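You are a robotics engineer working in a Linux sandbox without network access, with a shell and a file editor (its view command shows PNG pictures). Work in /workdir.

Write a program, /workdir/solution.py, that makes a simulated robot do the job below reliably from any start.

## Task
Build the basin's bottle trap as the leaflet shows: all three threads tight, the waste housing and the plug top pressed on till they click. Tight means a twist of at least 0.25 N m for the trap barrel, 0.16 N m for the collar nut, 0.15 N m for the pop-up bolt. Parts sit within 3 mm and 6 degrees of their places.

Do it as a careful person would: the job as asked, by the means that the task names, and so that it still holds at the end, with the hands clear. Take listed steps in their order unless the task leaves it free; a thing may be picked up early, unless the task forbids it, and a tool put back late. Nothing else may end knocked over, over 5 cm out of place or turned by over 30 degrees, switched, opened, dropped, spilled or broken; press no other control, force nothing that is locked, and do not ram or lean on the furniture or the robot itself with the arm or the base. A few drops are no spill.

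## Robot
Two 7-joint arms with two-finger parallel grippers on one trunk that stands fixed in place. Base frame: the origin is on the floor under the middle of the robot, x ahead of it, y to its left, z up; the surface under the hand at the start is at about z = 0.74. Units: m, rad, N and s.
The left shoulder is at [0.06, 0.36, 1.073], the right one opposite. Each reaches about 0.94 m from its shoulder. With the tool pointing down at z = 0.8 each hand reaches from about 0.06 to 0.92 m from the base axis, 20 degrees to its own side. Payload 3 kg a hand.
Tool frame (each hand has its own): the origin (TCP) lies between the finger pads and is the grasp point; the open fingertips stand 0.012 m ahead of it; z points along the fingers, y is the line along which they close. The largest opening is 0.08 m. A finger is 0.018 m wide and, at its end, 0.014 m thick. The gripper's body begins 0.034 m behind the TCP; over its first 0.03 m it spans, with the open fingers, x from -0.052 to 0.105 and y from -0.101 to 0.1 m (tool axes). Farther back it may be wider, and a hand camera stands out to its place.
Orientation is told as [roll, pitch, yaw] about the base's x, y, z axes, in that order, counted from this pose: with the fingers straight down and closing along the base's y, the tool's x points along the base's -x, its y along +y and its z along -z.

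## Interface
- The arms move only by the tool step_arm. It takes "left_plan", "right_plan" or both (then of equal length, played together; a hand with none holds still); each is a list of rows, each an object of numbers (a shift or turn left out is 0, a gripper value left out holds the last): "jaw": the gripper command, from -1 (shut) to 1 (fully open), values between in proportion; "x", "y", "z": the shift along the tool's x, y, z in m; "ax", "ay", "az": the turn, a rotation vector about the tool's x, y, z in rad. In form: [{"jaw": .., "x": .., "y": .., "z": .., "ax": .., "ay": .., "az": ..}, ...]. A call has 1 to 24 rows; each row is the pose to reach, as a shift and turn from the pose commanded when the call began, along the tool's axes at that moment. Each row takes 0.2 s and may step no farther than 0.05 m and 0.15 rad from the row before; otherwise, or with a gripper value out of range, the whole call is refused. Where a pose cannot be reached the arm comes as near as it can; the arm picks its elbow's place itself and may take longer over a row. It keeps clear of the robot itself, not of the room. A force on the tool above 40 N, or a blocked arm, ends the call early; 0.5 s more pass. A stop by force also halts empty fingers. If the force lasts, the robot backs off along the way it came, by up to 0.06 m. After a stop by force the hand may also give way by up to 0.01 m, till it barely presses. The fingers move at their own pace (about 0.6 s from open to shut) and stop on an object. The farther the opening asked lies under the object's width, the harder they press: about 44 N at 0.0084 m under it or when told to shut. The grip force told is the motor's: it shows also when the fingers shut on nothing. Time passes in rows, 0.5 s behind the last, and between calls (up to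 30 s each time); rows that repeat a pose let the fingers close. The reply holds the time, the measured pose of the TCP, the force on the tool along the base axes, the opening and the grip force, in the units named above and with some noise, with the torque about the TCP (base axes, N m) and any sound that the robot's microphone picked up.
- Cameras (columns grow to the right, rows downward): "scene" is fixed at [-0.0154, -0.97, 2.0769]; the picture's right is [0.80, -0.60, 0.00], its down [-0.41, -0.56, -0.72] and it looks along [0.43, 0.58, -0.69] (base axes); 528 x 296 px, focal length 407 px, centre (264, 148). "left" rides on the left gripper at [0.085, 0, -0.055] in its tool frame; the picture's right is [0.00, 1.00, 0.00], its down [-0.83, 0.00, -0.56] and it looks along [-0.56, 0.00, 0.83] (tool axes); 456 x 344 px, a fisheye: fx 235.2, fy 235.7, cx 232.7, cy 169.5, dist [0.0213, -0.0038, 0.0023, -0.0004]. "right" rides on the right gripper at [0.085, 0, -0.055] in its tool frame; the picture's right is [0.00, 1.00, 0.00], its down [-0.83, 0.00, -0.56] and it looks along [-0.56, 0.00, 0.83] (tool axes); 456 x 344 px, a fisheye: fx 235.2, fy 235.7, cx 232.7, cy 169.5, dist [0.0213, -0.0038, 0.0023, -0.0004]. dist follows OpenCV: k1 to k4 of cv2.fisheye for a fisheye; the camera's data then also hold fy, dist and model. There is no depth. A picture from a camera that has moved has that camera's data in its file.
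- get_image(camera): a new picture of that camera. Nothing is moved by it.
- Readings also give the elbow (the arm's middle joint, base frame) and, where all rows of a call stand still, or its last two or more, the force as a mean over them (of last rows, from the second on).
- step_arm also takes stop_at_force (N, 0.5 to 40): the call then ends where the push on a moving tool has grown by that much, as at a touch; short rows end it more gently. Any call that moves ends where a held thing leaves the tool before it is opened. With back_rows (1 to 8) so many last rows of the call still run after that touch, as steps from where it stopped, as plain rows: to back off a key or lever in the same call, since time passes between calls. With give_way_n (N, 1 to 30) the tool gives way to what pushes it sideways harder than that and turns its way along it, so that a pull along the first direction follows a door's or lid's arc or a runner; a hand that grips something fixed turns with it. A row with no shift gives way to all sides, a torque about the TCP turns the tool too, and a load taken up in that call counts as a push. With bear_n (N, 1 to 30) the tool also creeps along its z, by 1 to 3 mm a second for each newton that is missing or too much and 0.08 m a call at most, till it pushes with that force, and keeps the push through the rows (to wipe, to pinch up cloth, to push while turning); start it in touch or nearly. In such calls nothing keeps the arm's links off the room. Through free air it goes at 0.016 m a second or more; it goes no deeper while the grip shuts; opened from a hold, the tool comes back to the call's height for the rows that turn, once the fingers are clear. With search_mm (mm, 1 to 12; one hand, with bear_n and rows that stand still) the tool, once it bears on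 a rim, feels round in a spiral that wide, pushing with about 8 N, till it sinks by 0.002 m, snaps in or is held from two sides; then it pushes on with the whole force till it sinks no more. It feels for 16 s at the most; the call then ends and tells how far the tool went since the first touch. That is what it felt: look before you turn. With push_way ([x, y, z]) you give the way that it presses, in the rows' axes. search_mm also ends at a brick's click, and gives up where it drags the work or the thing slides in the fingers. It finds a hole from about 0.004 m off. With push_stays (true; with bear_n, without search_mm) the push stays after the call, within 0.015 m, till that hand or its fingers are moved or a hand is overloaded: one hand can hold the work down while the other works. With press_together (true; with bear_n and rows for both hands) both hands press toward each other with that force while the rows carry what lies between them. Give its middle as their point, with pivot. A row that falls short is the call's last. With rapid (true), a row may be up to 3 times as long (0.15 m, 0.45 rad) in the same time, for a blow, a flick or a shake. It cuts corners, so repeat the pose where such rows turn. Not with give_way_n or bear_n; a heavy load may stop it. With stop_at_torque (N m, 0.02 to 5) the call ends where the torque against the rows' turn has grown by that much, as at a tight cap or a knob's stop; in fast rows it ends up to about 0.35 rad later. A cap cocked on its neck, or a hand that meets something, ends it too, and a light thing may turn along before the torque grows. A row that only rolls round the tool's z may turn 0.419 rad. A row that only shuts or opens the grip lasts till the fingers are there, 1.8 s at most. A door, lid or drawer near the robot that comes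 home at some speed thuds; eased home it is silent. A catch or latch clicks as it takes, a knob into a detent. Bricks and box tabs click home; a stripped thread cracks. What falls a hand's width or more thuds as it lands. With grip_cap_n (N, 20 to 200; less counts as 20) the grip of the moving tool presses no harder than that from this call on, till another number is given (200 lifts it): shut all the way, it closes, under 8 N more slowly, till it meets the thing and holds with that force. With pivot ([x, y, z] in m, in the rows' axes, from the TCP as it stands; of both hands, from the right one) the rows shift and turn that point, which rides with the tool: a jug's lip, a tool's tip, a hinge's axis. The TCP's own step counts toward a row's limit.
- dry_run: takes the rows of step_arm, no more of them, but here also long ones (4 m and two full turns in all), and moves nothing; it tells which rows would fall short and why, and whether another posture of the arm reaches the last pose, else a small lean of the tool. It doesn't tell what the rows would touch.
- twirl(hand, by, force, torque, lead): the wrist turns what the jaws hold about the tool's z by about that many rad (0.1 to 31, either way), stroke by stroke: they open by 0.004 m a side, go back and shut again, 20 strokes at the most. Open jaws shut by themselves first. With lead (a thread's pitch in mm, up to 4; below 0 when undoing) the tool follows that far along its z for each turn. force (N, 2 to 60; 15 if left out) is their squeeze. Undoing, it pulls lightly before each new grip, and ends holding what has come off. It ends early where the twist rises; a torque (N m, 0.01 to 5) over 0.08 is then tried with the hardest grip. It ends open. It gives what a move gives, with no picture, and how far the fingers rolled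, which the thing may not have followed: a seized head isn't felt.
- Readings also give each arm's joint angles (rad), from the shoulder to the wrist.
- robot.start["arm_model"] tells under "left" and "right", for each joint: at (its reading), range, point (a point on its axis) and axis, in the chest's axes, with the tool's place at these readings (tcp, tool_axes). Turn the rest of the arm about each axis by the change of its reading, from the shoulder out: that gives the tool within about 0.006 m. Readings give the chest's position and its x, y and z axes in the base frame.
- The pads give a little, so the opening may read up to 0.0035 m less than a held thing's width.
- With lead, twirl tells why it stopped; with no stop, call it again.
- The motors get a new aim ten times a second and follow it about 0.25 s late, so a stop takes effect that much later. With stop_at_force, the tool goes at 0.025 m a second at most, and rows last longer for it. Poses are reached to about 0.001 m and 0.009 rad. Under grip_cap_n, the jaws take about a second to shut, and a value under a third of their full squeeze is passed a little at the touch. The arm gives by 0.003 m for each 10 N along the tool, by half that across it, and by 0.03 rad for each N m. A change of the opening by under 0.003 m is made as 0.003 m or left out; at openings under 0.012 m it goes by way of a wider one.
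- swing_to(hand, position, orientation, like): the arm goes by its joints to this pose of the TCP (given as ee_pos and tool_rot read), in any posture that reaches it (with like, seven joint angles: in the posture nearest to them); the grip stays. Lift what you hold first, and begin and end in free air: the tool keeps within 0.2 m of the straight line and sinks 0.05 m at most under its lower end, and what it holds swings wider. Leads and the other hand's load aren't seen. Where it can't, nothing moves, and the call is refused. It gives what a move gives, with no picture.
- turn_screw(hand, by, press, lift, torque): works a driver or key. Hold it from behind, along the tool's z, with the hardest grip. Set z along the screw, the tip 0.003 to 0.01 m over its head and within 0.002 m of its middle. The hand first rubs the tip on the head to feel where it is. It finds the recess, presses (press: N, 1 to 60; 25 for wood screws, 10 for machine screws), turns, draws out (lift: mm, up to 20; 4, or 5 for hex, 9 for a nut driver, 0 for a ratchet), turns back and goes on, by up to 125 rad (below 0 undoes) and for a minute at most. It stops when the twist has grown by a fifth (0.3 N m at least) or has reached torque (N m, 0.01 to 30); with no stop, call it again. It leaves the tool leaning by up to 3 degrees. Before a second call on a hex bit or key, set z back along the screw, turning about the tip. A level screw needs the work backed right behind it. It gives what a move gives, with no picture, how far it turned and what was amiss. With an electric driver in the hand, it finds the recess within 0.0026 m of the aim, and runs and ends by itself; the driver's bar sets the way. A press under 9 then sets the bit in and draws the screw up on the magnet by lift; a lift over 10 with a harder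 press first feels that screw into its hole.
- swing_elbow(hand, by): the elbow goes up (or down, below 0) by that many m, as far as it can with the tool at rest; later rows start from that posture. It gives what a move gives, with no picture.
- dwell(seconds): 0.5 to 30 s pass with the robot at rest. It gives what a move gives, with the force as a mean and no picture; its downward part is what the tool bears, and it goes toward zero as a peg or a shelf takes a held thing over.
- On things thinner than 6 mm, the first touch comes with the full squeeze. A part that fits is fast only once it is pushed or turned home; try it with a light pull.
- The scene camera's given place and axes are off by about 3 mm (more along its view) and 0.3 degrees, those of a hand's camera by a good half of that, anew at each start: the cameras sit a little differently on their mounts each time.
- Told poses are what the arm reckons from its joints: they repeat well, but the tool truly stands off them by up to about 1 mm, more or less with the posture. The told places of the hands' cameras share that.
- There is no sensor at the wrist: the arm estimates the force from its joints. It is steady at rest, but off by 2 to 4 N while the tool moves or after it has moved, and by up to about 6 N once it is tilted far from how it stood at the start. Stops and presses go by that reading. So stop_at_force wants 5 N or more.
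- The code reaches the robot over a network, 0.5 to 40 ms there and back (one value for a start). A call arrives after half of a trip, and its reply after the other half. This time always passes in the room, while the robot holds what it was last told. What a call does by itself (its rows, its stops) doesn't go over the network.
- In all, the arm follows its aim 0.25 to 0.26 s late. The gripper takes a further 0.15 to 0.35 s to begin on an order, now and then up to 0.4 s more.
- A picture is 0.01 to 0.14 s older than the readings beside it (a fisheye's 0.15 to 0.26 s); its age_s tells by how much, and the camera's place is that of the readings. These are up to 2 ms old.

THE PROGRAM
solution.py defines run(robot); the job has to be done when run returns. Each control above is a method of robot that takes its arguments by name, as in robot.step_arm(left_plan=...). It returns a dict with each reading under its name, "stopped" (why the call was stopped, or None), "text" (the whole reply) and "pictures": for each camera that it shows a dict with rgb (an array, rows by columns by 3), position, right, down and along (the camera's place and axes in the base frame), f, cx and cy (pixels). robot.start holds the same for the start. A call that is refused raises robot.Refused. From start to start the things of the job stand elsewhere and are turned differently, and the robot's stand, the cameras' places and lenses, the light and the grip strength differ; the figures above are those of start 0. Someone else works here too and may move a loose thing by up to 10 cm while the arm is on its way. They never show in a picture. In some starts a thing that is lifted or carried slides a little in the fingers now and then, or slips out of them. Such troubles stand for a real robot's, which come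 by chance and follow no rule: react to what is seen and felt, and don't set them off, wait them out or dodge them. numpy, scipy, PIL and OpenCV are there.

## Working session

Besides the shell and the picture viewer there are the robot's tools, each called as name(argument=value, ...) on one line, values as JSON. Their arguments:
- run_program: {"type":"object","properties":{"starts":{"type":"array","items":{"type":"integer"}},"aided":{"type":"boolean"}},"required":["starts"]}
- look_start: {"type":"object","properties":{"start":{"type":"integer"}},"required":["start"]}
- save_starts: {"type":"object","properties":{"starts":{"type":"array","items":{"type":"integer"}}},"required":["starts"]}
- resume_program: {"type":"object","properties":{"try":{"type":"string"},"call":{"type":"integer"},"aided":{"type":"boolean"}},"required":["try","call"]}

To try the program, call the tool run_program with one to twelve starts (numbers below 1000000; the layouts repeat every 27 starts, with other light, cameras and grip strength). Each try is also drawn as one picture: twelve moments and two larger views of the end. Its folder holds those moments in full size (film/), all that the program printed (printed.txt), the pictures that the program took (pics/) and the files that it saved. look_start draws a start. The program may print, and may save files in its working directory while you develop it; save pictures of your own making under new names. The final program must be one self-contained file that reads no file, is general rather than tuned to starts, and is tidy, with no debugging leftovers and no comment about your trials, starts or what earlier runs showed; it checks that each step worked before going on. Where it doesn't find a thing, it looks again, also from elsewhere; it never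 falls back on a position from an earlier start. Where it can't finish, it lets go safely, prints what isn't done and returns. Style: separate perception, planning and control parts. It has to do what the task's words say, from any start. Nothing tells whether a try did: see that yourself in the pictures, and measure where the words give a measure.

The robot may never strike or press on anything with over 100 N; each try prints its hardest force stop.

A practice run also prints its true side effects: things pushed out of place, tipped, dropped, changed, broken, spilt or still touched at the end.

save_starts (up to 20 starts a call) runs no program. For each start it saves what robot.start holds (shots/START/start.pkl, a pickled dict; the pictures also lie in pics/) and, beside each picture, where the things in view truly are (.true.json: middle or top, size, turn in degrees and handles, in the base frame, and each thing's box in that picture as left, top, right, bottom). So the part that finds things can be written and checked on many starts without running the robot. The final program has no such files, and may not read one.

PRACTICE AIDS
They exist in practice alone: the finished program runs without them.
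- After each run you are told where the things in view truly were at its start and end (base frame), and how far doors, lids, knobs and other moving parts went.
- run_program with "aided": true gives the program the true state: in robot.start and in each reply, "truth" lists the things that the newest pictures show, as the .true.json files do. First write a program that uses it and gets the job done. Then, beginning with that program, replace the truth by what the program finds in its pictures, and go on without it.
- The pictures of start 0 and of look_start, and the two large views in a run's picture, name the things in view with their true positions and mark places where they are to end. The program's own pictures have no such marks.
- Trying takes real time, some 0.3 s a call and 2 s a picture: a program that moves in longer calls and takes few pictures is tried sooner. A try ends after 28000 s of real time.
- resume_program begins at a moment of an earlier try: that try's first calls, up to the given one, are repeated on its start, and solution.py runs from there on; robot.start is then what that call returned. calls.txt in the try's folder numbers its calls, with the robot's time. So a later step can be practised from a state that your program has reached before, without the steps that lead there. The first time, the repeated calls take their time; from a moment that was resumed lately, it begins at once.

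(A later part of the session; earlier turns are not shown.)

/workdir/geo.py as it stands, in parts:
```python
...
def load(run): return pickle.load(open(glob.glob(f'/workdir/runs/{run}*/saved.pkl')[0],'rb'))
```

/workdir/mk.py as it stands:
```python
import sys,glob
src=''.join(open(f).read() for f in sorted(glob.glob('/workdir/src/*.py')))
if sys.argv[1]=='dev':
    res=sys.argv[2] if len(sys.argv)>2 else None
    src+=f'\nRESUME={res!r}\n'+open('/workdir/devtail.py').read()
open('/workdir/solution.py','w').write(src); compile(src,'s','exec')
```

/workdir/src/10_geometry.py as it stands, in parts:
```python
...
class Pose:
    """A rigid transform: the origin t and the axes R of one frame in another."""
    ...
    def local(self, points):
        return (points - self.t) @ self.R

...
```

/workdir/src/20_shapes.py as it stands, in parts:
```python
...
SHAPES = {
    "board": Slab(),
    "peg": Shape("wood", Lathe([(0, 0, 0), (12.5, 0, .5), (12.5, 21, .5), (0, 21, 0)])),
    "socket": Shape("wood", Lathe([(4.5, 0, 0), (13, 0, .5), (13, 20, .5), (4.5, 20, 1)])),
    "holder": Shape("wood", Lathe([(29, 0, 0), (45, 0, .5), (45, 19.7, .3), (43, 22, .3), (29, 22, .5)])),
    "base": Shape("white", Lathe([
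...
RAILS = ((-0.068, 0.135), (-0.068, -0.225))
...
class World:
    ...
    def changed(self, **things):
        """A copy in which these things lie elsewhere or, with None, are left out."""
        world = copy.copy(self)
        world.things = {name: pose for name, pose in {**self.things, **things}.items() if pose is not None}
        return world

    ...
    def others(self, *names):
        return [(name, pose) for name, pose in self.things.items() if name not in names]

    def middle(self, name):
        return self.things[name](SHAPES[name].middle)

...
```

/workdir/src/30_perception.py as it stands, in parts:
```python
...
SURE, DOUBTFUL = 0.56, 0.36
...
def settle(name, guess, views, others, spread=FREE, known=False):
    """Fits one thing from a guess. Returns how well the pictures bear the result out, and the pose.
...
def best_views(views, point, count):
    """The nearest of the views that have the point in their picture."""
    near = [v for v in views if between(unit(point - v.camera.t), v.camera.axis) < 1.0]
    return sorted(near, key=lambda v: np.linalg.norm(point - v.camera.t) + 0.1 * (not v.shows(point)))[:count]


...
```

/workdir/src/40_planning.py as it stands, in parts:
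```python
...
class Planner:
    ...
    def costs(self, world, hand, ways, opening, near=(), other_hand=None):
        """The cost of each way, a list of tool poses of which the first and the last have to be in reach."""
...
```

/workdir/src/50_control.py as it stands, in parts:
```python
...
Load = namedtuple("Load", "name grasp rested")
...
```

```bash
cd /workdir && cat > ed.py <<'EOF'
import sys
def sub(f,a,b,n=1):
    import glob
    p=glob.glob(f'/workdir/src/{f}*.py')[0] if not f.endswith('.py') else '/workdir/'+f
    s=open(p).read()
    assert s.count(a)>=1,(f,a[:60],'missing')
    assert n==0 or s.count(a)==n,(f,a[:60],s.count(a))
    open(p,'w').write(s.replace(a,b))
EOF
python - <<'EOF'
from ed import sub
sub('60','''        for name, place in zip(("base", "seal", "gasket"), ((0, 0), *RAILS)):
''','''        score, base = settle("base", Pose(board.t), best_views(views, board.t, 4), world.others())
        if score > DOUBTFUL:
            world.things["base"] = base
        for name, place in zip(("seal", "gasket"), RAILS):
''')
sub('40','''        merit -= np.maximum(0.06 - np.linalg.norm((spots - world.middle(name))[:, :2], axis=1), 0)
''','''        if name in world.things:
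            merit -= np.maximum(0.06 - np.linalg.norm((spots - world.middle(name))[:, :2], axis=1), 0)
''')
sub('60','''        world.things.pop(name)
        self.sight_taker''','''        self.sight_taker''')
sub('50','''        self.loads[hand] = Load(name, grasp, rested)
''','''        self.loads[hand] = Load(name, grasp, self.world.things.pop(name))
''')
sub('50','''        rested = self.world.things[name]
        tool = rested @ grasp.tool
''','''        tool = self.world.things[name] @ grasp.tool
''')
sub('50','''        rig, load, world, skin = self.rig, self.loads[hand], self.world, None
        if load:
            world, skin = world.changed(**{load.name: None}), load.grasp.tool.local(SHAPES[load.name].skin[::3])
''','''        rig, load, world = self.rig, self.loads[hand], self.world
        skin = load.grasp.tool.local(SHAPES[load.name].skin[::3]) if load else None
''')
sub('60','self.planner.costs(world.changed(**{name: None}), hand, [[side]','self.planner.costs(world, hand, [[side]')
EOF
python mk.py dev
```

```text
(no output)
```

run_program(starts=[7,1,5], aided=true)

```text
start 7: the program ran to its end; ended at 362 s after 293 calls; force stops 0; side effects: none; picture: runs/033_start7/film.png
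truly, at the start (base frame, m): hair sieve middle [0.637, 0.0, 0.777], turned -66.0 degrees; base seal middle [0.672, 0.155, 0.759], turned -90.0 degrees; dip tube middle [0.774, 0.129, 0.797], turned -51.0 degrees; tube washer middle [0.743, 0.36, 0.751], turned 114.0 degrees; waste gasket middle [0.672, -0.205, 0.76], turned -90.0 degrees; strainer flange middle [0.789, -0.172, 0.757], turned 176.0 degrees; trap barrel middle [0.62, 0.368, 0.77], turned 153.0 degrees; collar nut middle [0.639, -0.113, 0.758], turned 26.0 degrees; waste housing middle [0.775, -0.067, 0.769], turned 81.0 degrees; pop-up bolt middle [0.706, -0.317, 0.759], turned 85.0 degrees; plug top middle [0.81, -0.326, 0.758], turned -170.0 degrees; trap base middle [0.74, 0.02, 0.776], turned -90.0 degrees; grey draining board middle [0.74, 0.02, 0.755], turned -90.0 degrees
truly, at the end (base frame, m): hair sieve middle [0.695, 0.258, 0.777], turned -36.0 degrees; base seal middle [0.672, 0.155, 0.759], turned -90.0 degrees; dip tube middle [0.774, 0.129, 0.797], turned -51.0 degrees; tube washer middle [0.743, 0.36, 0.751], turned 114.0 degrees; waste gasket middle [0.672, -0.205, 0.76], turned -90.0 degrees; strainer flange middle [0.789, -0.172, 0.757], turned 176.0 degrees; trap barrel middle [0.62, 0.368, 0.77], turned 153.0 degrees; collar nut middle [0.639, -0.113, 0.758], turned 26.0 degrees; waste housing middle [0.775, -0.067, 0.769], turned 81.0 degrees; pop-up bolt middle [0.705, -0.312, 0.759], turned 96.0 degrees; plug top middle [0.81, -0.326, 0.758], turned -170.0 degrees
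[100] While fitting the sieve: the sieve cannot be put there as it is held
[127] While fitting the sieve: the sieve cannot be put there as it is held
[154] While fitting the sieve: the sieve cannot be put there as it is held
[181] While fitting the sieve: the sieve cannot be put there as it is held
[204] While fitting the sieve: the sieve cannot be put there as it is held
[227] While fitting the sieve: the sieve cannot be put there as it is held
[254] While fitting the sieve: the sieve cannot be put there as it is held
[278] While fitting the sieve: the sieve cannot be put there as it is held
[278] Stopping: gave up fitting the sieve
[293] Not done: sieve, seal, barrel, tube, washer, nut, housing, gasket, flange, bolt, plug

start 1: the program ran to its end; ended at 388 s after 321 calls; force stops 0; side effects: bt base is still touched; picture: runs/033_start1/film.png
truly, at the start (base frame, m): hair sieve middle [0.774, 0.078, 0.777], turned 88.0 degrees; base seal middle [0.672, 0.105, 0.759], turned -90.0 degrees; dip tube middle [0.688, 0.297, 0.797], turned -105.0 degrees; tube washer middle [0.848, 0.179, 0.751], turned -153.0 degrees; waste gasket middle [0.672, -0.255, 0.76], turned -90.0 degrees; strainer flange middle [0.769, -0.223, 0.757], turned -112.0 degrees; trap barrel middle [0.752, 0.177, 0.772], turned -91.0 degrees; collar nut middle [0.812, -0.118, 0.758], turned 125.0 degrees; waste housing middle [0.618, 0.001, 0.769], turned -108.0 degrees; pop-up bolt middle [0.734, -0.12, 0.759], turned 15.0 degrees; plug top middle [0.804, -0.411, 0.755], turned 15.0 degrees; trap base middle [0.74, -0.03, 0.776], turned -90.0 degrees; grey draining board middle [0.74, -0.03, 0.755], turned -90.0 degrees
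truly, at the end (base frame, m): hair sieve middle [0.52, 0.45, 0.971], turned -107.0 degrees; base seal middle [0.672, 0.105, 0.759], turned -90.0 degrees; dip tube middle [0.688, 0.297, 0.797], turned -105.0 degrees; tube washer middle [0.848, 0.179, 0.751], turned -153.0 degrees; waste gasket middle [0.672, -0.255, 0.76], turned -90.0 degrees; strainer flange middle [0.769, -0.223, 0.757], turned -112.0 degrees; trap barrel middle [0.752, 0.177, 0.772], turned -91.0 degrees; collar nut middle [0.812, -0.118, 0.758], turned 124.0 degrees; waste housing middle [0.618, 0.001, 0.769], turned -109.0 degrees; pop-up bolt middle [0.757, -0.318, 0.759], turned 14.0 degrees; plug top middle [0.804, -0.411, 0.755], turned 16.0 degrees; trap base middle [0.519, 0.451, 0.966], turned 75.0 degrees
[100] While fitting the sieve: the left hand has no free way
[122] While fitting the sieve: the sieve cannot be put there as it is held
[147] While fitting the sieve: the sieve cannot be put there as it is held
[174] While fitting the sieve: the sieve cannot be put there as it is held
[201] While fitting the sieve: the sieve cannot be put there as it is held
[225] While fitting the sieve: the sieve cannot be put there as it is held
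[252] While fitting the sieve: the sieve cannot be put there as it is held
[317] While fitting the sieve: the sieve does not sit right on the trap
[317] Stopping: gave up fitting the sieve
[321] Not done: sieve, seal, barrel, tube, washer, nut, housing, gasket, flange, bolt, plug

start 5: the program ran to its end; ended at 660 s after 452 calls; force stops 0; side effects: none; picture: runs/033_start5/film.png
truly, at the start (base frame, m): hair sieve middle [0.83, -0.01, 0.777], turned -53.0 degrees; base seal middle [0.672, 0.105, 0.759], turned -90.0 degrees; dip tube middle [0.76, 0.171, 0.797], turned -178.0 degrees; tube washer middle [0.843, 0.23, 0.751], turned 159.0 degrees; waste gasket middle [0.672, -0.255, 0.76], turned -90.0 degrees; strainer flange middle [0.804, -0.334, 0.757], turned -164.0 degrees; trap barrel middle [0.634, 0.254, 0.772], turned 113.0 degrees; collar nut middle [0.672, -0.165, 0.758], turned -90.0 degrees; waste housing middle [0.792, -0.13, 0.769], turned 118.0 degrees; pop-up bolt middle [0.738, -0.258, 0.759], turned 30.0 degrees; plug top middle [0.633, -0.082, 0.758], turned 86.0 degrees; trap base middle [0.74, -0.03, 0.776], turned -90.0 degrees; grey draining board middle [0.74, -0.03, 0.755], turned -90.0 degrees
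truly, at the end (base frame, m): hair sieve middle [0.739, -0.03, 0.781], turned -50.0 degrees; base seal middle [0.74, -0.03, 0.792], turned -96.0 degrees; dip tube middle [0.76, 0.171, 0.797], turned -178.0 degrees; tube washer middle [0.843, 0.23, 0.751], turned 159.0 degrees; waste gasket middle [0.672, -0.255, 0.76], turned -90.0 degrees; strainer flange middle [0.804, -0.334, 0.757], turned -164.0 degrees; trap barrel middle [0.683, 0.277, 0.773], turned 135.0 degrees; collar nut middle [0.672, -0.165, 0.758], turned -90.0 degrees; waste housing middle [0.792, -0.13, 0.769], turned 118.0 degrees; pop-up bolt middle [0.744, -0.256, 0.759], turned 23.0 degrees; plug top middle [0.633, -0.082, 0.758], turned 86.0 degrees
[125] While fitting the seal: stopped in row 5 (left hand): the held thing left the tool; the commanded pose is now the measured one
[204] While fitting the barrel: the base is not to be seen in its place
[238] While fitting the barrel: the base is not to be seen in its place
[273] While fitting the barrel: the base is not to be seen in its place
[306] While fitting the barrel: the base is not to be seen in its place
[340] While fitting the barrel: the base is not to be seen in its place
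[369] While fitting the barrel: the base is not to be seen in its place
[404] While fitting the barrel: the base is not to be seen in its place
[435] While fitting the barrel: the base is not to be seen in its place
[435] Stopping: gave up fitting the barrel
[452] Not done: barrel, tube, washer, nut, housing, gasket, flange, bolt, plug
```

```bash
cd /workdir; sed -n '18,75p' runs/033_start7/log.txt | cut -c1-200
```

```text
  34     35   park left
  36     40    swing left <520.0 450.0 1000.0 t180.0 x180> [-0.025, -0.1437, -0.1675, 2.4305, -0.0318, 0.8529, -0.1697]
  40     44  travel right <708.3 -151.7 885.0 t180.0 x169>
  43     48  travel right <708.3 -151.7 885.0 t180.0 x-117>
  46     51  travel right <708.3 -151.7 885.0 t180.0 x-42>
  49     55  search sieve (v0 v1 v2 v3 v4 v5) . [0.513, -0.4519] [0.968, 0.4881] -> (0.6049 <636.8 -0.7 748.5 t0.1 x-0>) mid[0.6368, -0.0006, 0.7775] TRUTH [0.637, 0.0, 0.777] t0 y-66.0 
  49     55  search washer (v0 v1 v2 v3 v4 v5) . [0.513, -0.4519] [0.968, 0.4881] -> (0.7191 <744.5 358.6 746.1 t1.4 x0>) mid[0.7444, 0.3586, 0.7494] TRUTH [0.743, 0.36, 0.751] t0 y114.0 
  49     55  search bolt (v0 v1 v2 v3 v4 v5) . [0.513, -0.4519] [0.968, 0.4881] -> (0.5911 <733.6 -314.9 759.9 t90.2 x6>) mid[0.7037, -0.3179, 0.7598] TRUTH [0.706, -0.317, 0.759] t90 y85.0 
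  49     55  search barrel (v0 v1 v2 v3 v4 v5) . [0.513, -0.4519] [0.968, 0.4881] -> (0.5721 <618.3 329.2 778.2 t94.0 x154>) mid[0.6202, 0.3683, 0.7698] TRUTH [0.62, 0.368, 0.77] t93 y153.0 cpu14
  49     55  search housing (v0 v1 v2 v3 v4 v5) . [0.513, -0.4519] [0.968, 0.4881] -> (0.6665 <773.9 -68.0 749.1 t0.5 x0>) mid[0.7741, -0.068, 0.7701] TRUTH [0.775, -0.067, 0.769] t0 y81.0 cpu3
  49     55  search nut (v0 v1 v2 v3 v4 v5) . [0.513, -0.4519] [0.968, 0.4881] -> (0.7456 <638.5 -113.8 748.3 t0.3 x0>) mid[0.6385, -0.1138, 0.7588] TRUTH [0.639, -0.113, 0.758] t0 y26.0 cpu2
  49     55  search flange (v0 v1 v2 v3 v4 v5) . [0.513, -0.4519] [0.968, 0.4881] -> (0.6558 <787.4 -173.4 748.0 t1.2 x-0>) mid[0.7876, -0.1734, 0.7575] TRUTH [0.789, -0.172, 0.757] t0 y176.0 cpu3
  49     55  search tube (v0 v1 v2 v3 v4 v5) . [0.513, -0.4519] [0.968, 0.4881] -> (0.6694 <775.0 128.6 748.7 t0.3 x-0>) mid[0.7749, 0.1283, 0.7977] TRUTH [0.774, 0.129, 0.797] t0 y-51.0 cpu2
  49     55  search plug (v0 v1 v2 v3 v4 v5) . [0.513, -0.4519] [0.968, 0.4881] -> (0.6289 <808.0 -327.5 749.2 t2.0 x-0>) mid[0.808, -0.3271, 0.7597] TRUTH [0.81, -0.326, 0.758] t0 y-170.0 
  49     55 ===== base real96 cpu32
  49     55 inspect base
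  49     55 to_trap . base () -> Carry(2.1 left G<0.0 0.0 40.0 t180.0 x120>w0.056)  
  49     55 travel left <740.5 18.3 889.6 t178.1 x120> 0.068 (base)
  49     55  park right
  51     90   swing right <520.0 -450.0 1000.0 t180.0 x180> [-0.0411, -0.1425, -0.1502, 2.4298, -0.0282, 0.8528, -0.1717]
  56     96 refit base <739.2 20.9 749.7 t1.9 x0> (v14) . -> (0.5909 <740.3 19.8 748.0 t0.0 x0>) mid[0.7403, 0.0198, 0.776] TRUTH [0.74, 0.02, 0.776] t0 y-90.0 
  56     96 travel left <740.5 18.3 839.6 t178.1 x120> 0.068 (base)
  59     98 refit base <740.3 19.8 748.0 t0.0 x0> (v14 v15) . -> (0.583 <740.4 19.3 748.3 t0.0 x0>) mid[0.7404, 0.0193, 0.7763] TRUTH [0.74, 0.02, 0.776] t0 y-90.0 
  59     98 take left base G<0.0 0.0 40.0 t180.0 x120>w0.056
  63    104  feel left <740.4 19.3 788.3 t180.0 x120> -> 0.0006949 at<740.1 19.5 788.9 t179.7 x120> F[0.1, -1.1, -0.6] 
  67    108  grip left 0.056 200 -> None w0.055 f28.9 
  68    110 put_on left base [24]
  69    110  fit_held base <0.0 0.0 40.0 t180.0 x120> (v16) -> (0.602 <-0.9 0.1 38.8 t178.7 x120>) d[-0.0009, 0.0001, -0.0012] a0.024 mid[0.7404, 0.0195, 0.8071] TRUTH [0.74, 0.02, 0.806] t0 y-91.0 
  69    110  travel left <740.5 18.2 830.8 t178.7 x74>
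  72    113  travel left <740.5 18.1 830.8 t178.7 x120>
  75    116  fit_held base <-0.9 0.1 38.8 t178.7 x120> (v18) -> (0.5871 <-0.9 0.0 39.4 t178.8 x120>) d[0.0001, -0.0001, 0.0006] a0.003 mid[0.741, 0.0181, 0.8192] TRUTH [0.741, 0.019, 0.818] t1 y-90.0 
  75    116  sight_taker base (v17 v18) G<0.0 0.1 39.4 t178.8 x120>w0.056 -> None <740.2 18.6 747.7 t0.5 x0> 
  75    116  lower left <740.3 18.4 787.4 t178.8 x120> 0.022 0.003
  76    118   feel left <740.3 18.4 812.4 t178.8 x120> -> 0.0009079 at<739.6 17.9 812.1 t178.6 x120> F[1.3, 0.4, 0.5] 
  81    124   feel left <740.3 18.4 783.4 t178.8 x120> 0.003 -> 0.005038 at<740.6 18.2 788.4 t179.2 x120> F[0.6, -1.0, -0.8] 
  81    124  let_go left 0.065
  84    128  fit_on_trap base (v19) . -> (0.5989 <740.1 19.1 748.8 t0.2 x0>) mid[0.7401, 0.019, 0.7768] TRUTH [0.74, 0.019, 0.776] t0 y-90.0 
  84    128  to_trap . tube -> Carry(0.0 left G<0.0 0.0 86.0 t180.0 x30>w0.032)  
  84    128 will_be_blocked . tube -> False  
  84    128  to_trap . housing -> Carry(1.2 right G<-0.0 -1.8 33.0 t142.0 x90>w0.056)  
  84    128 will_be_blocked . housing -> False  
  84    128 ===== sieve real163 cpu37
  84    128 inspect sieve
  84    128 to_trap . sieve () -> Carry(0.0 left G<0.0 0.0 60.0 t180.0 x-30>w0.008)  
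  84    128 travel left <637.0 -0.3 908.5 t179.9 x-30> 0.02 (sieve)
  89    139 refit sieve <636.8 -0.7 748.5 t0.1 x-0> (v20) . -> (0.6378 <637.5 -0.5 748.0 t0.0 x-0>) mid[0.6375, -0.0005, 0.777] TRUTH [0.637, 0.0, 0.777] t0 y-66.0 
  89    139 travel left <636.9 -0.4 858.5 t179.9 x-30> 0.02 (sieve)
  92    141 refit sieve <637.5 -0.5 748.0 t0.0 x-0> (v20 v21) . -> (0.6049 <637.2 -0.1 748.2 t0.0 x0>) mid[0.6372, -0.0001, 0.7772] TRUTH [0.637, 0.0, 0.777] t0 y-66.0 
  92    141 take left sieve G<0.0 0.0 60.0 t180.0 x-30>w0.008
  94    145  feel left <637.2 -0.1 808.2 t180.0 x-30> -> 0.0006407 at<637.5 0.2 807.7 t179.9 x-30> F[-0.7, -0.5, 1.6] 
  98    148  grip left 0.008 200 -> None w0.0068 f28.7 
  99    150 put_on left sieve [24]
 100    150  fit_held sieve <0.0 0.0 60.0 t180.0 x-30> (v22) -> (0.563 <-0.4 -0.3 58.3 t179.9 x-30>) d[-0.0004, -0.0003, -0.0017] a0.001 mid[0.6367, -0.0, 0.8087] TRUTH [0.637, 0.0, 0.808] t1 y-66.0 
 100    150 PRINT While fitting the sieve: the sieve cannot be put there as it is held
 100    150 recover
 100    150  set_down left
 101    150   fit_held sieve <-0.4 -0.3 58.3 t179.9 x-30> (v23) -> (0.5612 <-0.0 -0.4 58.1 t179.8 x-30>) d[0.0003, -0.0, -0.0002] a0.003 mid[0.637, -0.0001, 0.8089] TRUTH [0.637, 0.0, 0.808] t0 y-66.0
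 101    150   travel left <696.4 257.8 836.1 t179.8 x0>
```

```bash
cd /workdir && cat > lg.sh <<'EOF'
#!/bin/bash
# lg.sh run from to [width]
awk -v a=$2 -v b=$3 '$1>=a && $1<=b || $1!~/^[0-9]+$/' /workdir/runs/$1*/log.txt | sed -E 's/ +/ /g; s/\(v[0-9 v]+\)//; s/ \. / /' | cut -c1-${4:-190}
EOF
chmod +x lg.sh; ./lg.sh 033_start1 48 101 | grep -v search; echo; ./lg.sh 033_start1 268 321
```

```text
 49 56 ===== base real88 cpu24
 49 56 to_trap nut -> Carry(2.1 right G<-0.5 -1.8 25.5 t142.0 x75>w0.05) 
 49 56 will_be_blocked nut -> False 
 49 56 to_trap housing -> Carry(0.3 right G<-0.4 0.1 31.1 t172.0 x165>w0.056) 
 49 56 will_be_blocked housing -> False 
 49 56 to_trap bolt -> None 
 49 56 will_be_blocked bolt -> True 
 49 56 move_aside bolt
 49 56 inspect bolt
 49 56 look_at [0.7329, -0.1206, 0.7593] 0.16
 49 56 travel right <736.1 -123.8 836.9 t180.0 x-45> 0.08
 52 80 travel right <729.7 -123.8 836.9 t180.0 x-135> 0.08
 55 84 refit bolt <739.8 -149.8 759.2 t89.9 x-77>  -> (0.5824 <739.6 -150.3 758.4 t88.7 x-76>) mid[0.7324, -0.1211, 0.7591] TRUTH [0.734, -0.12, 0.759] t90 y15.0 
 55 84 look_at [0.7324, -0.1211, 0.7591] 0.075 1 .
 55 84 travel right <661.8 -121.1 777.7 t180.0 x-0> 0.08
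 59 91 thread_ripple <739.0 -150.1 758.2 t88.7 x-76> v16 -> 0.1365 
 59 91 thread_ripple <725.0 -91.8 759.5 t91.3 x-76> v16 -> 4.127 
 59 91 to_free_spot bolt () -> Carry(0.0 right G<3.0 -0.0 39.0 t90.0 x180>w0.022) 
 59 91 travel right <735.1 -132.2 861.9 t178.7 x-76> 0.031 (bolt)
 63 97 refit bolt <725.1 -92.0 759.8 t91.3 x-76>  -> (0.5948 <724.6 -89.7 757.1 t91.9 x-76>) mid[0.7322, -0.1187, 0.7561] TRUTH [0.734, -0.12, 0.759] t90 y15.0 
 63 97 travel right <734.8 -131.1 811.9 t178.7 x-76> 0.031 (bolt)
 66 99 refit bolt <724.6 -89.7 757.1 t91.9 x-76>  -> (0.6241 <724.7 -90.3 758.2 t91.4 x-77>) mid[0.7322, -0.1193, 0.7575] TRUTH [0.734, -0.12, 0.759] t90 y15.0 
 66 99 take right bolt G<3.0 -0.0 39.0 t90.0 x180>w0.022
 71 106 feel right <734.5 -128.1 760.2 t178.6 x-76> -> 0.0005882 at<734.0 -127.8 760.4 t178.5 x-75> F[-0.2, 0.5, 0.7] 
 75 109 grip right 0.022 200 -> None w0.0211 f30.4 
 76 111 set_down right [96]
 77 111 fit_held bolt <-39.0 0.0 3.0 t90.0 x104>  -> (0.5105 <-40.7 1.5 4.4 t91.5 x-180>) d[-0.0017, 0.0015, 0.0014] a0.026 mid[0.7304, -0.1176, 0.7859] TRUTH [0.732, -0.12, 0.787] t90 y14.0
 77 111 travel right <759.2 -326.1 792.0 t178.5 x-76>
 80 116 fit_held bolt <-40.7 1.5 4.4 t91.5 x-180>  -> (0.4761 <-40.7 1.5 4.5 t91.6 x-180>) d[-0.0001, 0.0, 0.0001] a0.002 mid[0.7549, -0.3158, 0.7882] TRUTH [0.757, -0.318, 0.79] t90 y14.0 
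 82 121 feel right <759.3 -326.2 756.0 t178.4 x-76> 0.003 -> 0.004577 at<759.1 -326.6 760.6 t178.1 x-76> F[0.7, 0.2, 0.4] 
 82 121 let_go right 0.031
 85 124 refit bolt <747.7 -287.3 757.4 t90.3 x-76>  -> (0.6528 <747.7 -286.0 755.0 t90.4 x-76>) mid[0.7549, -0.3151, 0.7547] TRUTH [0.757, -0.318, 0.759] t90 y14.0 
 85 124 ===== sieve real156 cpu29
 85 124 inspect sieve
 85 124 to_trap sieve () -> Carry(0.3 left G<0.0 0.0 60.0 t180.0 x-15>w0.008) 
 85 124 travel left <773.1 78.0 908.5 t179.9 x-15> 0.02 (sieve)
 85 124 park right
 88 132 swing right <520.0 -450.0 1000.0 t180.0 x180> [-0.0867, -0.1416, -0.1059, 2.4291, -0.0197, 0.8534, -0.1787]
 91 135 TEXT left hand would fall short: row 22, 23, 24 (row 22: joint 7 at its end (1 is at the shoulder); short by 0.004 m and 0.785 rad; another posture of the arm reaches the last pose)
 92 135 TEXT left hand would fall short: row 19, 20, 21, 22, 23, 24 (row 19: joint 7 at its end (1 is at the shoulder); short by 0.004 m and 0.82 rad; another posture of the arm reaches the 
 93 135 TEXT left hand would fall short: row 18, 19, 20, 21, 22, 23, 24 (row 18: joint 7 at its end (1 is at the shoulder); short by 0.005 m and 0.873 rad; another posture of the arm reaches
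 94 135 TEXT left hand would fall short: row 19, 20, 21, 22, 23, 24 (row 19: joint 7 at its end (1 is at the shoulder); short by 0.004 m and 0.855 rad; another posture of the arm reaches the
 95 135 TEXT left hand would fall short: row 18, 19, 20, 21, 22, 23, 24 (row 18: joint 7 at its end (1 is at the shoulder); short by 0.005 m and 0.908 rad; another posture of the arm reaches
 96 135 TEXT left hand would fall short: row 18, 19, 20, 21, 22, 23, 24 (row 18: joint 7 at its end (1 is at the shoulder); short by 0.005 m and 0.925 rad; another posture of the arm reaches
 97 135 TEXT left hand would fall short: row 18, 19, 20, 21, 22, 23, 24 (row 18: joint 7 at its end (1 is at the shoulder); short by 0.003 m and 0.96 rad; another posture of the arm reaches 
 98 135 TEXT left hand would fall short: row 17, 18, 19, 20, 21, 22, 23, 24 (row 17: joint 7 at its end (1 is at the shoulder); short by 0.004 m and 0.716 rad; another posture of the arm rea
 99 135 TEXT left hand would fall short: row 17, 18, 19, 20, 21, 22, 23, 24 (row 17: joint 7 at its end (1 is at the shoulder); short by 0.004 m and 0.716 rad; another posture of the arm rea
 100 135 TEXT left hand would fall short: row 18, 19, 20, 21, 22, 23, 24 (row 18: joint 7 at its end (1 is at the shoulder); short by 0.003 m and 0.663 rad; another posture of the arm reache
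 100 135 PRINT While fitting the sieve: the left hand has no free way
 100 135 recover
 100 135 find sieve None
 100 135 look_at [0.7733, 0.078, 0.778] 0.25
 100 135 travel left <718.5 78.0 930.2 t180.0 x180> 0.08

 268 326 refit sieve <648.0 193.6 748.0 t0.0 x0>  -> (0.5424 <648.0 193.6 748.1 t0.0 x0>) mid[0.648, 0.1936, 0.7771] TRUTH [0.648, 0.193, 0.777] t0 y89.0 
 268 326 take left sieve G<0.0 0.0 60.0 t180.0 x15>w0.008
 273 333 feel left <648.0 193.6 808.1 t180.0 x15> -> 0.0009114 at<648.7 193.1 808.4 t179.7 x15> F[2.6, 0.2, -0.3] 
 277 336 grip left 0.008 200 -> None w0.0068 f30.1 
 278 338 put_on left sieve [24]
 279 338 fit_held sieve <0.0 0.0 60.0 t180.0 x15>  -> (0.5178 <0.3 0.0 60.1 t179.8 x15>) d[0.0003, 0.0, 0.0001] a0.004 mid[0.6478, 0.1936, 0.8076] TRUTH [0.648, 0.193, 0.808] t1 y89.0 
 279 338 travel left <739.3 -30.3 887.5 t179.8 x61>
 282 343 travel left <739.3 -30.2 887.5 t179.8 x15>
 285 346 fit_held sieve <0.3 0.0 60.1 t179.8 x15>  -> (0.4772 <1.1 -0.5 59.7 t178.9 x15>) d[0.0008, -0.0005, -0.0003] a0.015 mid[0.74, -0.029, 0.8567] TRUTH [0.74, -0.03, 0.857] t1 y89.0 
 285 346 sight_taker sieve  G<0.1 -0.5 59.8 t178.9 x15>w0.008 -> None <738.7 -29.8 748.7 t1.5 x2>TRUTH [0.74, -0.03, 0.776] t0 y-90.0 
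 285 346 lower left <740.1 -29.7 811.8 t178.9 x15> 0.052 0.003
 286 348 feel left <740.1 -29.7 866.8 t178.9 x15> -> 0.0005221 at<739.6 -29.7 866.9 t179.0 x15> F[1.4, -0.3, 0.4] 
 291 357 feel left <740.1 -29.7 807.8 t178.9 x15> 0.003 -> 0.00405 at<739.2 -29.8 811.7 t178.8 x15> F[0.8, -1.3, 6.7] 
 291 357 let_go left 0.0125
 294 360 fit_on_trap sieve  -> (0.1935 <749.2 -20.3 781.7 t8.6 x0>) mid[0.7517, -0.0238, 0.8104] TRUTH [0.74, -0.029, 0.827] t1 y88.0 
 294 360 look_at [0.74, -0.0292, 0.81] 0.14
 294 360 travel left <733.5 -30.9 871.1 t180.0 x15> 0.08
 298 368 travel left <743.3 -23.4 871.1 t180.0 x-120> 0.08
 300 369 TEXT left hand would fall short: row 19, 20, 21, 22, 23, 24 (row 19: joint 7 at its end (1 is at the shoulder); short by 0.0 m and 1.414 rad; another posture of the arm reaches the 
 301 369 TEXT left hand would fall short: row 19, 20, 21, 22, 23, 24 (row 19: joint 7 at its end (1 is at the shoulder); short by 0.0 m and 1.414 rad; another posture of the arm reaches the 
 302 369 TEXT left hand would fall short: row 18, 19, 20, 21, 22, 23, 24 (row 18: joint 7 at its end (1 is at the shoulder); short by 0.0 m and 1.414 rad; another posture of the arm reaches 
 303 369 TEXT left hand would fall short: row 18, 19, 20, 21, 22, 23, 24 (row 18: joint 7 at its end (1 is at the shoulder); short by 0.0 m and 1.414 rad; another posture of the arm reaches 
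 304 369 TEXT left hand would fall short: row 18, 19, 20, 21, 22, 23, 24 (row 18: joint 7 at its end (1 is at the shoulder); short by 0.001 m and 1.274 rad; another posture of the arm reache
 305 369 TEXT left hand would fall short: row 18, 19, 20, 21, 22, 23, 24 (row 18: joint 7 at its end (1 is at the shoulder); short by 0.0 m and 1.292 rad; another posture of the arm reaches 
 306 369 TEXT left hand would fall short: row 18, 19, 20, 21, 22, 23, 24 (row 18: joint 7 at its end (1 is at the shoulder); short by 0.0 m and 1.292 rad; another posture of the arm reaches 
 307 369 TEXT left hand would fall short: row 17, 18, 19, 20, 21, 22, 23, 24 (row 17: joint 7 at its end (1 is at the shoulder); short by 0.0 m and 1.449 rad; another posture of the arm reac
 308 369 TEXT left hand would fall short: row 17, 18, 19, 20, 21, 22, 23, 24 (row 17: joint 7 at its end (1 is at the shoulder); short by 0.001 m and 1.466 rad; another posture of the arm re
 309 369 TEXT left hand would fall short: row 17, 18, 19, 20, 21, 22, 23, 24 (row 17: joint 7 at its end (1 is at the shoulder); short by 0.002 m and 1.484 rad; another posture of the arm re
 309 369 park left
 312 376 swing left <520.0 450.0 1000.0 t180.0 x180> [-0.031, -0.1427, -0.1607, 2.4294, -0.0302, 0.8535, -0.1702]
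 313 377 travel left <743.3 -23.4 871.1 t180.0 x-120> 0.08 () True
 317 382 fit_on_trap sieve  -> (0.1139 <723.0 -20.2 774.3 t25.8 x0>) mid[0.7356, -0.0219, 0.8004] TRUTH [0.744, -0.024, 0.841] t2 y-47.0 
 317 382 PRINT While fitting the sieve: the sieve does not sit right on the trap
 317 382 PRINT Stopping: gave up fitting the sieve
 317 382 park left
 319 388 park right
 321 388 PRINT Not done: sieve, seal, barrel, tube, washer, nut, housing, gasket, flange, bolt, plug
```

```bash
cd /workdir && ./lg.sh 033_start5 48 206 | grep -v ' search '
```

```text
 49 56 ===== base real98 cpu34
 49 56 to_trap housing -> Carry(0.8 right G<-0.0 -1.3 32.7 t154.0 x-90>w0.056) 
 49 56 will_be_blocked housing -> False 
 49 56 to_trap plug -> Carry(0.6 left G<-0.7 -0.4 18.5 t164.0 x-150>w0.058) 
 49 56 will_be_blocked plug -> False 
 49 56 ===== sieve real99 cpu35
 49 56 inspect sieve
 49 56 to_trap sieve () -> Carry(0.8 right G<-1.3 -0.3 62.7 t154.0 x15>w0.008) 
 49 56 travel right <788.0 -25.2 903.0 t154.8 x14> 0.02 (sieve)
 53 91 refit sieve <828.7 -11.2 749.7 t1.4 x0>  -> (0.728 <829.0 -10.8 748.1 t0.0 x0>) mid[0.829, -0.0108, 0.7771] TRUTH [0.83, -0.01, 0.777] t0 y-53.0 
 53 91 travel right <808.3 -18.8 857.7 t154.8 x14> 0.02 (sieve)
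 56 93 refit sieve <829.0 -10.8 748.1 t0.0 x0>  -> (0.6539 <829.4 -11.1 748.2 t0.0 x0>) mid[0.8294, -0.0111, 0.7772] TRUTH [0.83, -0.01, 0.777] t0 y-53.0 
 56 93 take right sieve G<-1.3 -0.3 62.7 t154.0 x15>w0.008
 61 100 feel right <828.1 -11.5 811.0 t154.0 x15> -> 0.0009791 at<827.6 -10.7 810.6 t154.2 x15> F[1.3, 1.0, -1.8] 
 65 103 grip right 0.008 200 -> None w0.007 f42.3 
 66 105 put_on right sieve [24]
 67 105 fit_held sieve <-26.3 -0.0 57.0 t154.0 x17>  -> (0.4183 <-25.9 1.0 57.1 t154.4 x17>) d[0.0004, 0.001, 0.0002] a0.007 mid[0.8291, -0.0118, 0.8074] TRUTH [0.83, -0.011, 0.807] t1 y-53.
 67 105 travel right <739.0 -29.8 891.4 t154.4 x-31>
 70 109 travel right <738.1 -30.7 891.4 t154.4 x15>
 73 112 fit_held sieve <-25.9 1.0 57.1 t154.4 x17>  -> (0.4556 <-24.8 1.6 57.8 t156.1 x16>) d[0.0012, 0.0007, 0.0007] a0.030 mid[0.7404, -0.0316, 0.8571] TRUTH [0.741, -0.031, 0.855] t1 y-49
 73 112 sight_taker sieve  G<-1.1 1.3 62.9 t156.1 x15>w0.008 -> None <738.4 -32.1 751.1 t1.7 x0>TRUTH [0.74, -0.03, 0.776] t0 y-90.0 
 73 112 lower right <738.2 -29.4 814.9 t156.1 x15> 0.052 0.003
 74 114 feel right <738.2 -29.4 869.9 t156.1 x15> -> 0.001158 at<738.6 -30.0 870.8 t156.1 x15> F[1.3, 0.6, -2.0] 
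 79 123 feel right <738.2 -29.4 810.9 t156.1 x15> 0.003 -> 0.007226 at<738.2 -29.1 818.1 t156.0 x15> F[2.7, 1.0, -0.1] 
 81 126 feel right <739.5 -29.4 869.9 t156.1 x15> -> 0.0007369 at<739.4 -28.7 869.8 t156.4 x15> F[2.2, 0.5, -0.8] 
 85 133 feel right <739.5 -29.4 810.9 t156.1 x15> 0.003 -> 0.007024 at<739.6 -29.7 817.9 t156.1 x15> F[2.3, -0.1, -0.9] 
 87 136 feel right <736.9 -29.4 869.9 t156.1 x15> -> 0.001098 at<737.8 -29.1 870.4 t156.0 x15> F[2.7, 0.8, -2.2] 
 92 145 feel right <736.9 -29.4 810.9 t156.1 x15> 0.003 -> 0.006825 at<736.7 -29.2 817.7 t156.0 x15> F[3.8, 0.3, -1.0] 
 92 145 let_go right 0.0125
 95 148 fit_on_trap sieve  -> (0.5126 <737.9 -30.4 752.3 t0.2 x-0>) mid[0.738, -0.0304, 0.7813] TRUTH [0.739, -0.03, 0.781] t0 y-50.0 
 95 148 ===== seal real205 cpu38
 95 148 inspect seal
 95 148 to_trap seal () -> Carry(0.1 left G<7.0 26.3 14.0 t180.0 x165>w0.0036) 
 95 148 travel left <677.3 125.1 874.8 t175.7 x165> 0.014 (seal)
 95 148 park right
 96 148 TEXT right hand would fall short: row 22, 23, 24 (row 22: joint 2, 7 at its end (1 is at the shoulder); short by 0.012 m and 2.077 rad; another posture of the arm reaches the last po
 97 148 TEXT right hand would fall short: row 22, 23, 24 (row 22: joint 2, 7 at its end (1 is at the shoulder); short by 0.007 m and 2.164 rad; another posture of the arm reaches the last po
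 98 148 TEXT right hand would fall short: row 21, 22, 23, 24 (row 21: joint 2, 7 at its end (1 is at the shoulder); short by 0.007 m and 2.164 rad; another posture of the arm reaches the las
 99 148 TEXT right hand would fall short: row 21, 22, 23, 24 (row 21: joint 2, 7 at its end (1 is at the shoulder); short by 0.011 m and 2.059 rad; another posture of the arm reaches the las
 100 148 TEXT right hand would fall short: row 20, 21, 22, 23, 24 (row 20: joint 2, 7 at its end (1 is at the shoulder); short by 0.014 m and 2.112 rad; another posture of the arm reaches th
 101 148 TEXT right hand would fall short: row 20, 21, 22, 23, 24 (row 20: joint 2, 7 at its end (1 is at the shoulder); short by 0.011 m and 2.042 rad; another posture of the arm reaches th
 102 148 TEXT right hand would fall short: row 20, 21, 22, 23, 24 (row 20: joint 2, 7 at its end (1 is at the shoulder); short by 0.011 m and 2.025 rad; another posture of the arm reaches th
 103 148 TEXT right hand would fall short: row 20, 21, 22, 23, 24 (row 20: joint 2, 7 at its end (1 is at the shoulder); short by 0.012 m and 2.129 rad; another posture of the arm reaches th
 104 148 TEXT right hand would fall short: row 20, 21, 22, 23, 24 (row 20: joint 2, 7 at its end (1 is at the shoulder); short by 0.011 m and 2.042 rad; another posture of the arm reaches th
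 105 148 TEXT right hand would fall short: row 19, 20, 21, 22, 23, 24 (row 19: joint 2, 7 at its end (1 is at the shoulder); short by 0.013 m and 2.112 rad; another posture of the arm reache
 107 154 swing right <520.0 -450.0 1000.0 t180.0 x180> [-0.0518, -0.1422, -0.14, 2.4294, -0.0263, 0.853, -0.1736]
 112 162 refit seal <671.1 103.7 758.9 t4.3 x0>  -> (0.7005 <671.4 103.9 757.0 t0.0 x-0>) mid[0.6714, 0.1039, 0.7594] TRUTH [0.672, 0.105, 0.759] t0 y-90.0 
 112 162 travel left <677.3 125.1 824.8 t175.7 x165> 0.014 (seal)
 115 164 refit seal <671.4 103.9 757.0 t0.0 x-0>  -> (0.744 <671.5 104.0 757.2 t0.0 x-0>) mid[0.6715, 0.104, 0.7596] TRUTH [0.672, 0.105, 0.759] t0 y-90.0 
 115 164 take left seal G<7.0 26.3 14.0 t180.0 x165>w0.0036
 120 171 feel left <678.6 130.3 771.2 t180.0 x165> -> 0.0003702 at<678.8 130.0 771.3 t180.0 x165> F[0.9, 1.2, 1.0] 
 121 173 grip left 0.0036 20 -> None w0.0035 f22.0 
 122 175 put_on left seal [24]
 123 175 fit_held seal <0.0 -27.2 14.0 t180.0 x165>  -> (0.6684 <0.2 -27.0 13.4 t179.1 x165>) d[0.0002, 0.0002, -0.0006] a0.015 mid[0.6712, 0.1044, 0.7902] TRUTH [0.671, 0.106, 0.79] t1 y-91
 123 175 travel left <720.3 -11.7 845.9 t179.1 x-134>
 125 177 STOPPED stopped in row 5 (left hand): the held thing left the tool; the commanded pose is now the measured one
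 125 177 PRINT While fitting the seal: stopped in row 5 (left hand): the held thing left the tool; the commanded pose is now the measured one
 125 177 recover
 125 177 let_go left 0.023 0.04
 127 180 find seal [0.6774, 0.1304, 0.8847]
 127 180 look_at [0.6774, 0.1304, 0.778] 0.25
 127 180 travel left <624.4 144.6 930.2 t180.0 x165> 0.08
 131 183 travel left <691.6 183.4 930.2 t180.0 x75> 0.08
 134 187 ===== seal real249 cpu41
 134 187 inspect seal
 134 187 look_at [0.6991, 0.0907, 0.7559] 0.16
 134 187 travel left <700.3 95.1 833.6 t180.0 x75> 0.08
 137 190 travel left <694.8 91.9 833.6 t180.0 x165> 0.08
 140 194 refit seal <698.7 91.1 753.6 t13.1 x134>  -> (0.7829 <699.0 91.7 754.4 t11.8 x134>) mid[0.6993, 0.0913, 0.7568] TRUTH [0.7, 0.092, 0.757] t12 y-95.0 
 140 194 to_trap seal () -> Carry(0.6 left G<26.3 6.8 14.7 t175.0 x105>w0.0036) 
 140 194 travel left <696.9 96.1 872.2 t168.5 x-120> 0.014 (seal)
 144 203 refit seal <699.0 91.7 754.4 t11.8 x134>  -> (0.6863 <698.8 91.0 754.9 t12.2 x134>) mid[0.6992, 0.0907, 0.7572] TRUTH [0.7, 0.092, 0.757] t12 y-95.0 
 144 203 travel left <687.5 99.7 823.2 t168.5 x-120> 0.014 (seal)
 147 205 refit seal <698.8 91.0 754.9 t12.2 x134>  -> (0.7479 <699.0 91.3 754.4 t12.2 x134>) mid[0.6993, 0.0909, 0.7568] TRUTH [0.7, 0.092, 0.757] t12 y-95.0 
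 147 205 take left seal G<26.3 6.8 14.7 t175.0 x105>w0.0036
 152 212 feel left <678.3 102.7 774.4 t168.1 x-120> -> 0.0006617 at<678.9 102.6 774.7 t167.9 x-120> F[-0.3, -0.9, -0.2] 
 155 215 grip left 0.0036 20 -> None w0.0035 f42.0 
 156 216 put_on left seal [24]
 157 216 fit_held seal <-1.0 -27.2 14.7 t175.0 x105>  -> (0.6897 <-0.2 -26.6 15.2 t174.3 x105>) d[0.0009, 0.0006, 0.0005] a0.012 mid[0.6987, 0.0899, 0.787] TRUTH [0.699, 0.091, 0.787] t12 y-
 157 216 travel left <734.1 -4.7 847.5 t174.3 x-166>
 160 221 travel left <717.0 -16.3 847.5 t174.3 x-120>
 163 224 fit_held seal <-0.2 -26.6 15.2 t174.3 x105>  -> (0.6326 <0.3 -26.8 14.7 t174.1 x105>) d[0.0004, -0.0002, -0.0005] a0.005 mid[0.7388, -0.0311, 0.8348] TRUTH [0.739, -0.031, 0.835] t1
 163 224 sight_taker seal  G<26.2 5.2 14.8 t174.1 x105>w0.0036 -> None <739.7 -31.2 747.6 t0.7 x0>TRUTH [0.74, -0.03, 0.776] t0 y-90.0 
 163 224 lower left <717.4 -15.6 816.9 t174.1 x-120> 0.002 inf
 164 227 feel left <717.4 -15.6 821.9 t174.1 x-120> -> 0.0005931 at<717.7 -16.1 821.7 t174.4 x-120> F[0.5, -0.1, 1.0] 
 169 232 feel left <717.4 -15.6 812.9 t174.1 x-120> 0.003 -> 0.005169 at<717.9 -15.8 818.0 t173.9 x-120> F[0.3, 0.1, 1.5] 
 169 232 let_go left 0.0125
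 172 235 fit_on_trap seal  -> (0.5662 <739.6 -31.0 789.5 t0.2 x-0>) mid[0.7396, -0.031, 0.7919] TRUTH [0.74, -0.03, 0.792] t0 y-96.0 
 172 235 ===== barrel real302 cpu44
 172 235 inspect barrel
 172 235 look_at [0.6394, 0.2371, 0.7763] 0.16
 172 235 travel left <637.1 233.2 853.9 t180.0 x-120> 0.08
 176 241 travel left <635.5 239.3 853.9 t180.0 x150> 0.08
 179 245 refit barrel <606.1 223.5 777.9 t92.6 x113>  -> (0.6134 <606.3 223.6 777.5 t93.1 x113>) mid[0.6329, 0.2528, 0.771] TRUTH [0.634, 0.254, 0.772] t93 y113.0 
 179 245 to_trap barrel () -> Carry(2.1 left G<0.0 3.0 68.7 t90.0 x-90>w0.04) 
 179 245 travel left <664.6 276.5 873.1 t164.6 x22> 0.052 (barrel)
 183 254 refit barrel <606.3 223.6 777.5 t93.1 x113>  -> (0.6187 <607.4 224.2 777.3 t92.6 x113>) mid[0.634, 0.254, 0.7743] TRUTH [0.634, 0.254, 0.772] t93 y113.0 
 183 254 travel left <667.1 263.4 824.9 t164.6 x22> 0.052 (barrel)
 186 256 refit barrel <607.4 224.2 777.3 t92.6 x113>  -> (0.5976 <607.5 224.5 778.0 t93.0 x112>) mid[0.6342, 0.2541, 0.7745] TRUTH [0.634, 0.254, 0.772] t93 y113.0 
 186 256 take left barrel G<0.0 3.0 68.7 t90.0 x-90>w0.04
 191 264 feel left <671.1 250.6 777.5 t173.9 x22> -> 0.001004 at<670.8 251.5 777.2 t174.2 x22> F[-0.6, 0.1, -0.4] 
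 195 268 grip left 0.04 200 -> None w0.0386 f41.9 
 196 270 put_on left barrel [24]
 197 270 fit_held barrel <-68.7 0.0 3.0 t90.0 x-90>  -> (0.3295 <-69.1 0.3 3.5 t89.7 x-90>) d[-0.0004, 0.0003, 0.0005] a0.006 mid[0.6337, 0.2542, 0.8035] TRUTH [0.634, 0.254, 0.801] t93 y113
 197 270 travel left <735.8 -30.7 901.4 t89.7 x-150>
 201 278 travel left <736.2 -32.3 901.4 t89.7 x-125>
 204 280 fit_held barrel <-69.1 0.3 3.5 t89.7 x-90>  -> (0.3709 <-69.2 0.1 2.6 t89.5 x-90>) d[-0.0002, -0.0002, -0.0008] a0.003 mid[0.7298, -0.0155, 0.8678] TRUTH [0.732, -0.014, 0.869] t1 y
 204 280 PRINT While fitting the barrel: the base is not to be seen in its place
 204 280 recover
 205 282 set_down left
 206 282 fit_held barrel <-69.2 0.1 2.6 t89.5 x-90>  -> (0.3731 <-69.3 0.0 2.3 t89.5 x-90>) d[-0.0, -0.0001, -0.0003] a0.003 mid[0.7295, -0.0155, 0.8681] TRUTH [0.732, -0.014, 0.869] t1 y114
 206 282 travel left <715.3 294.1 810.0 t169.1 x52>
```

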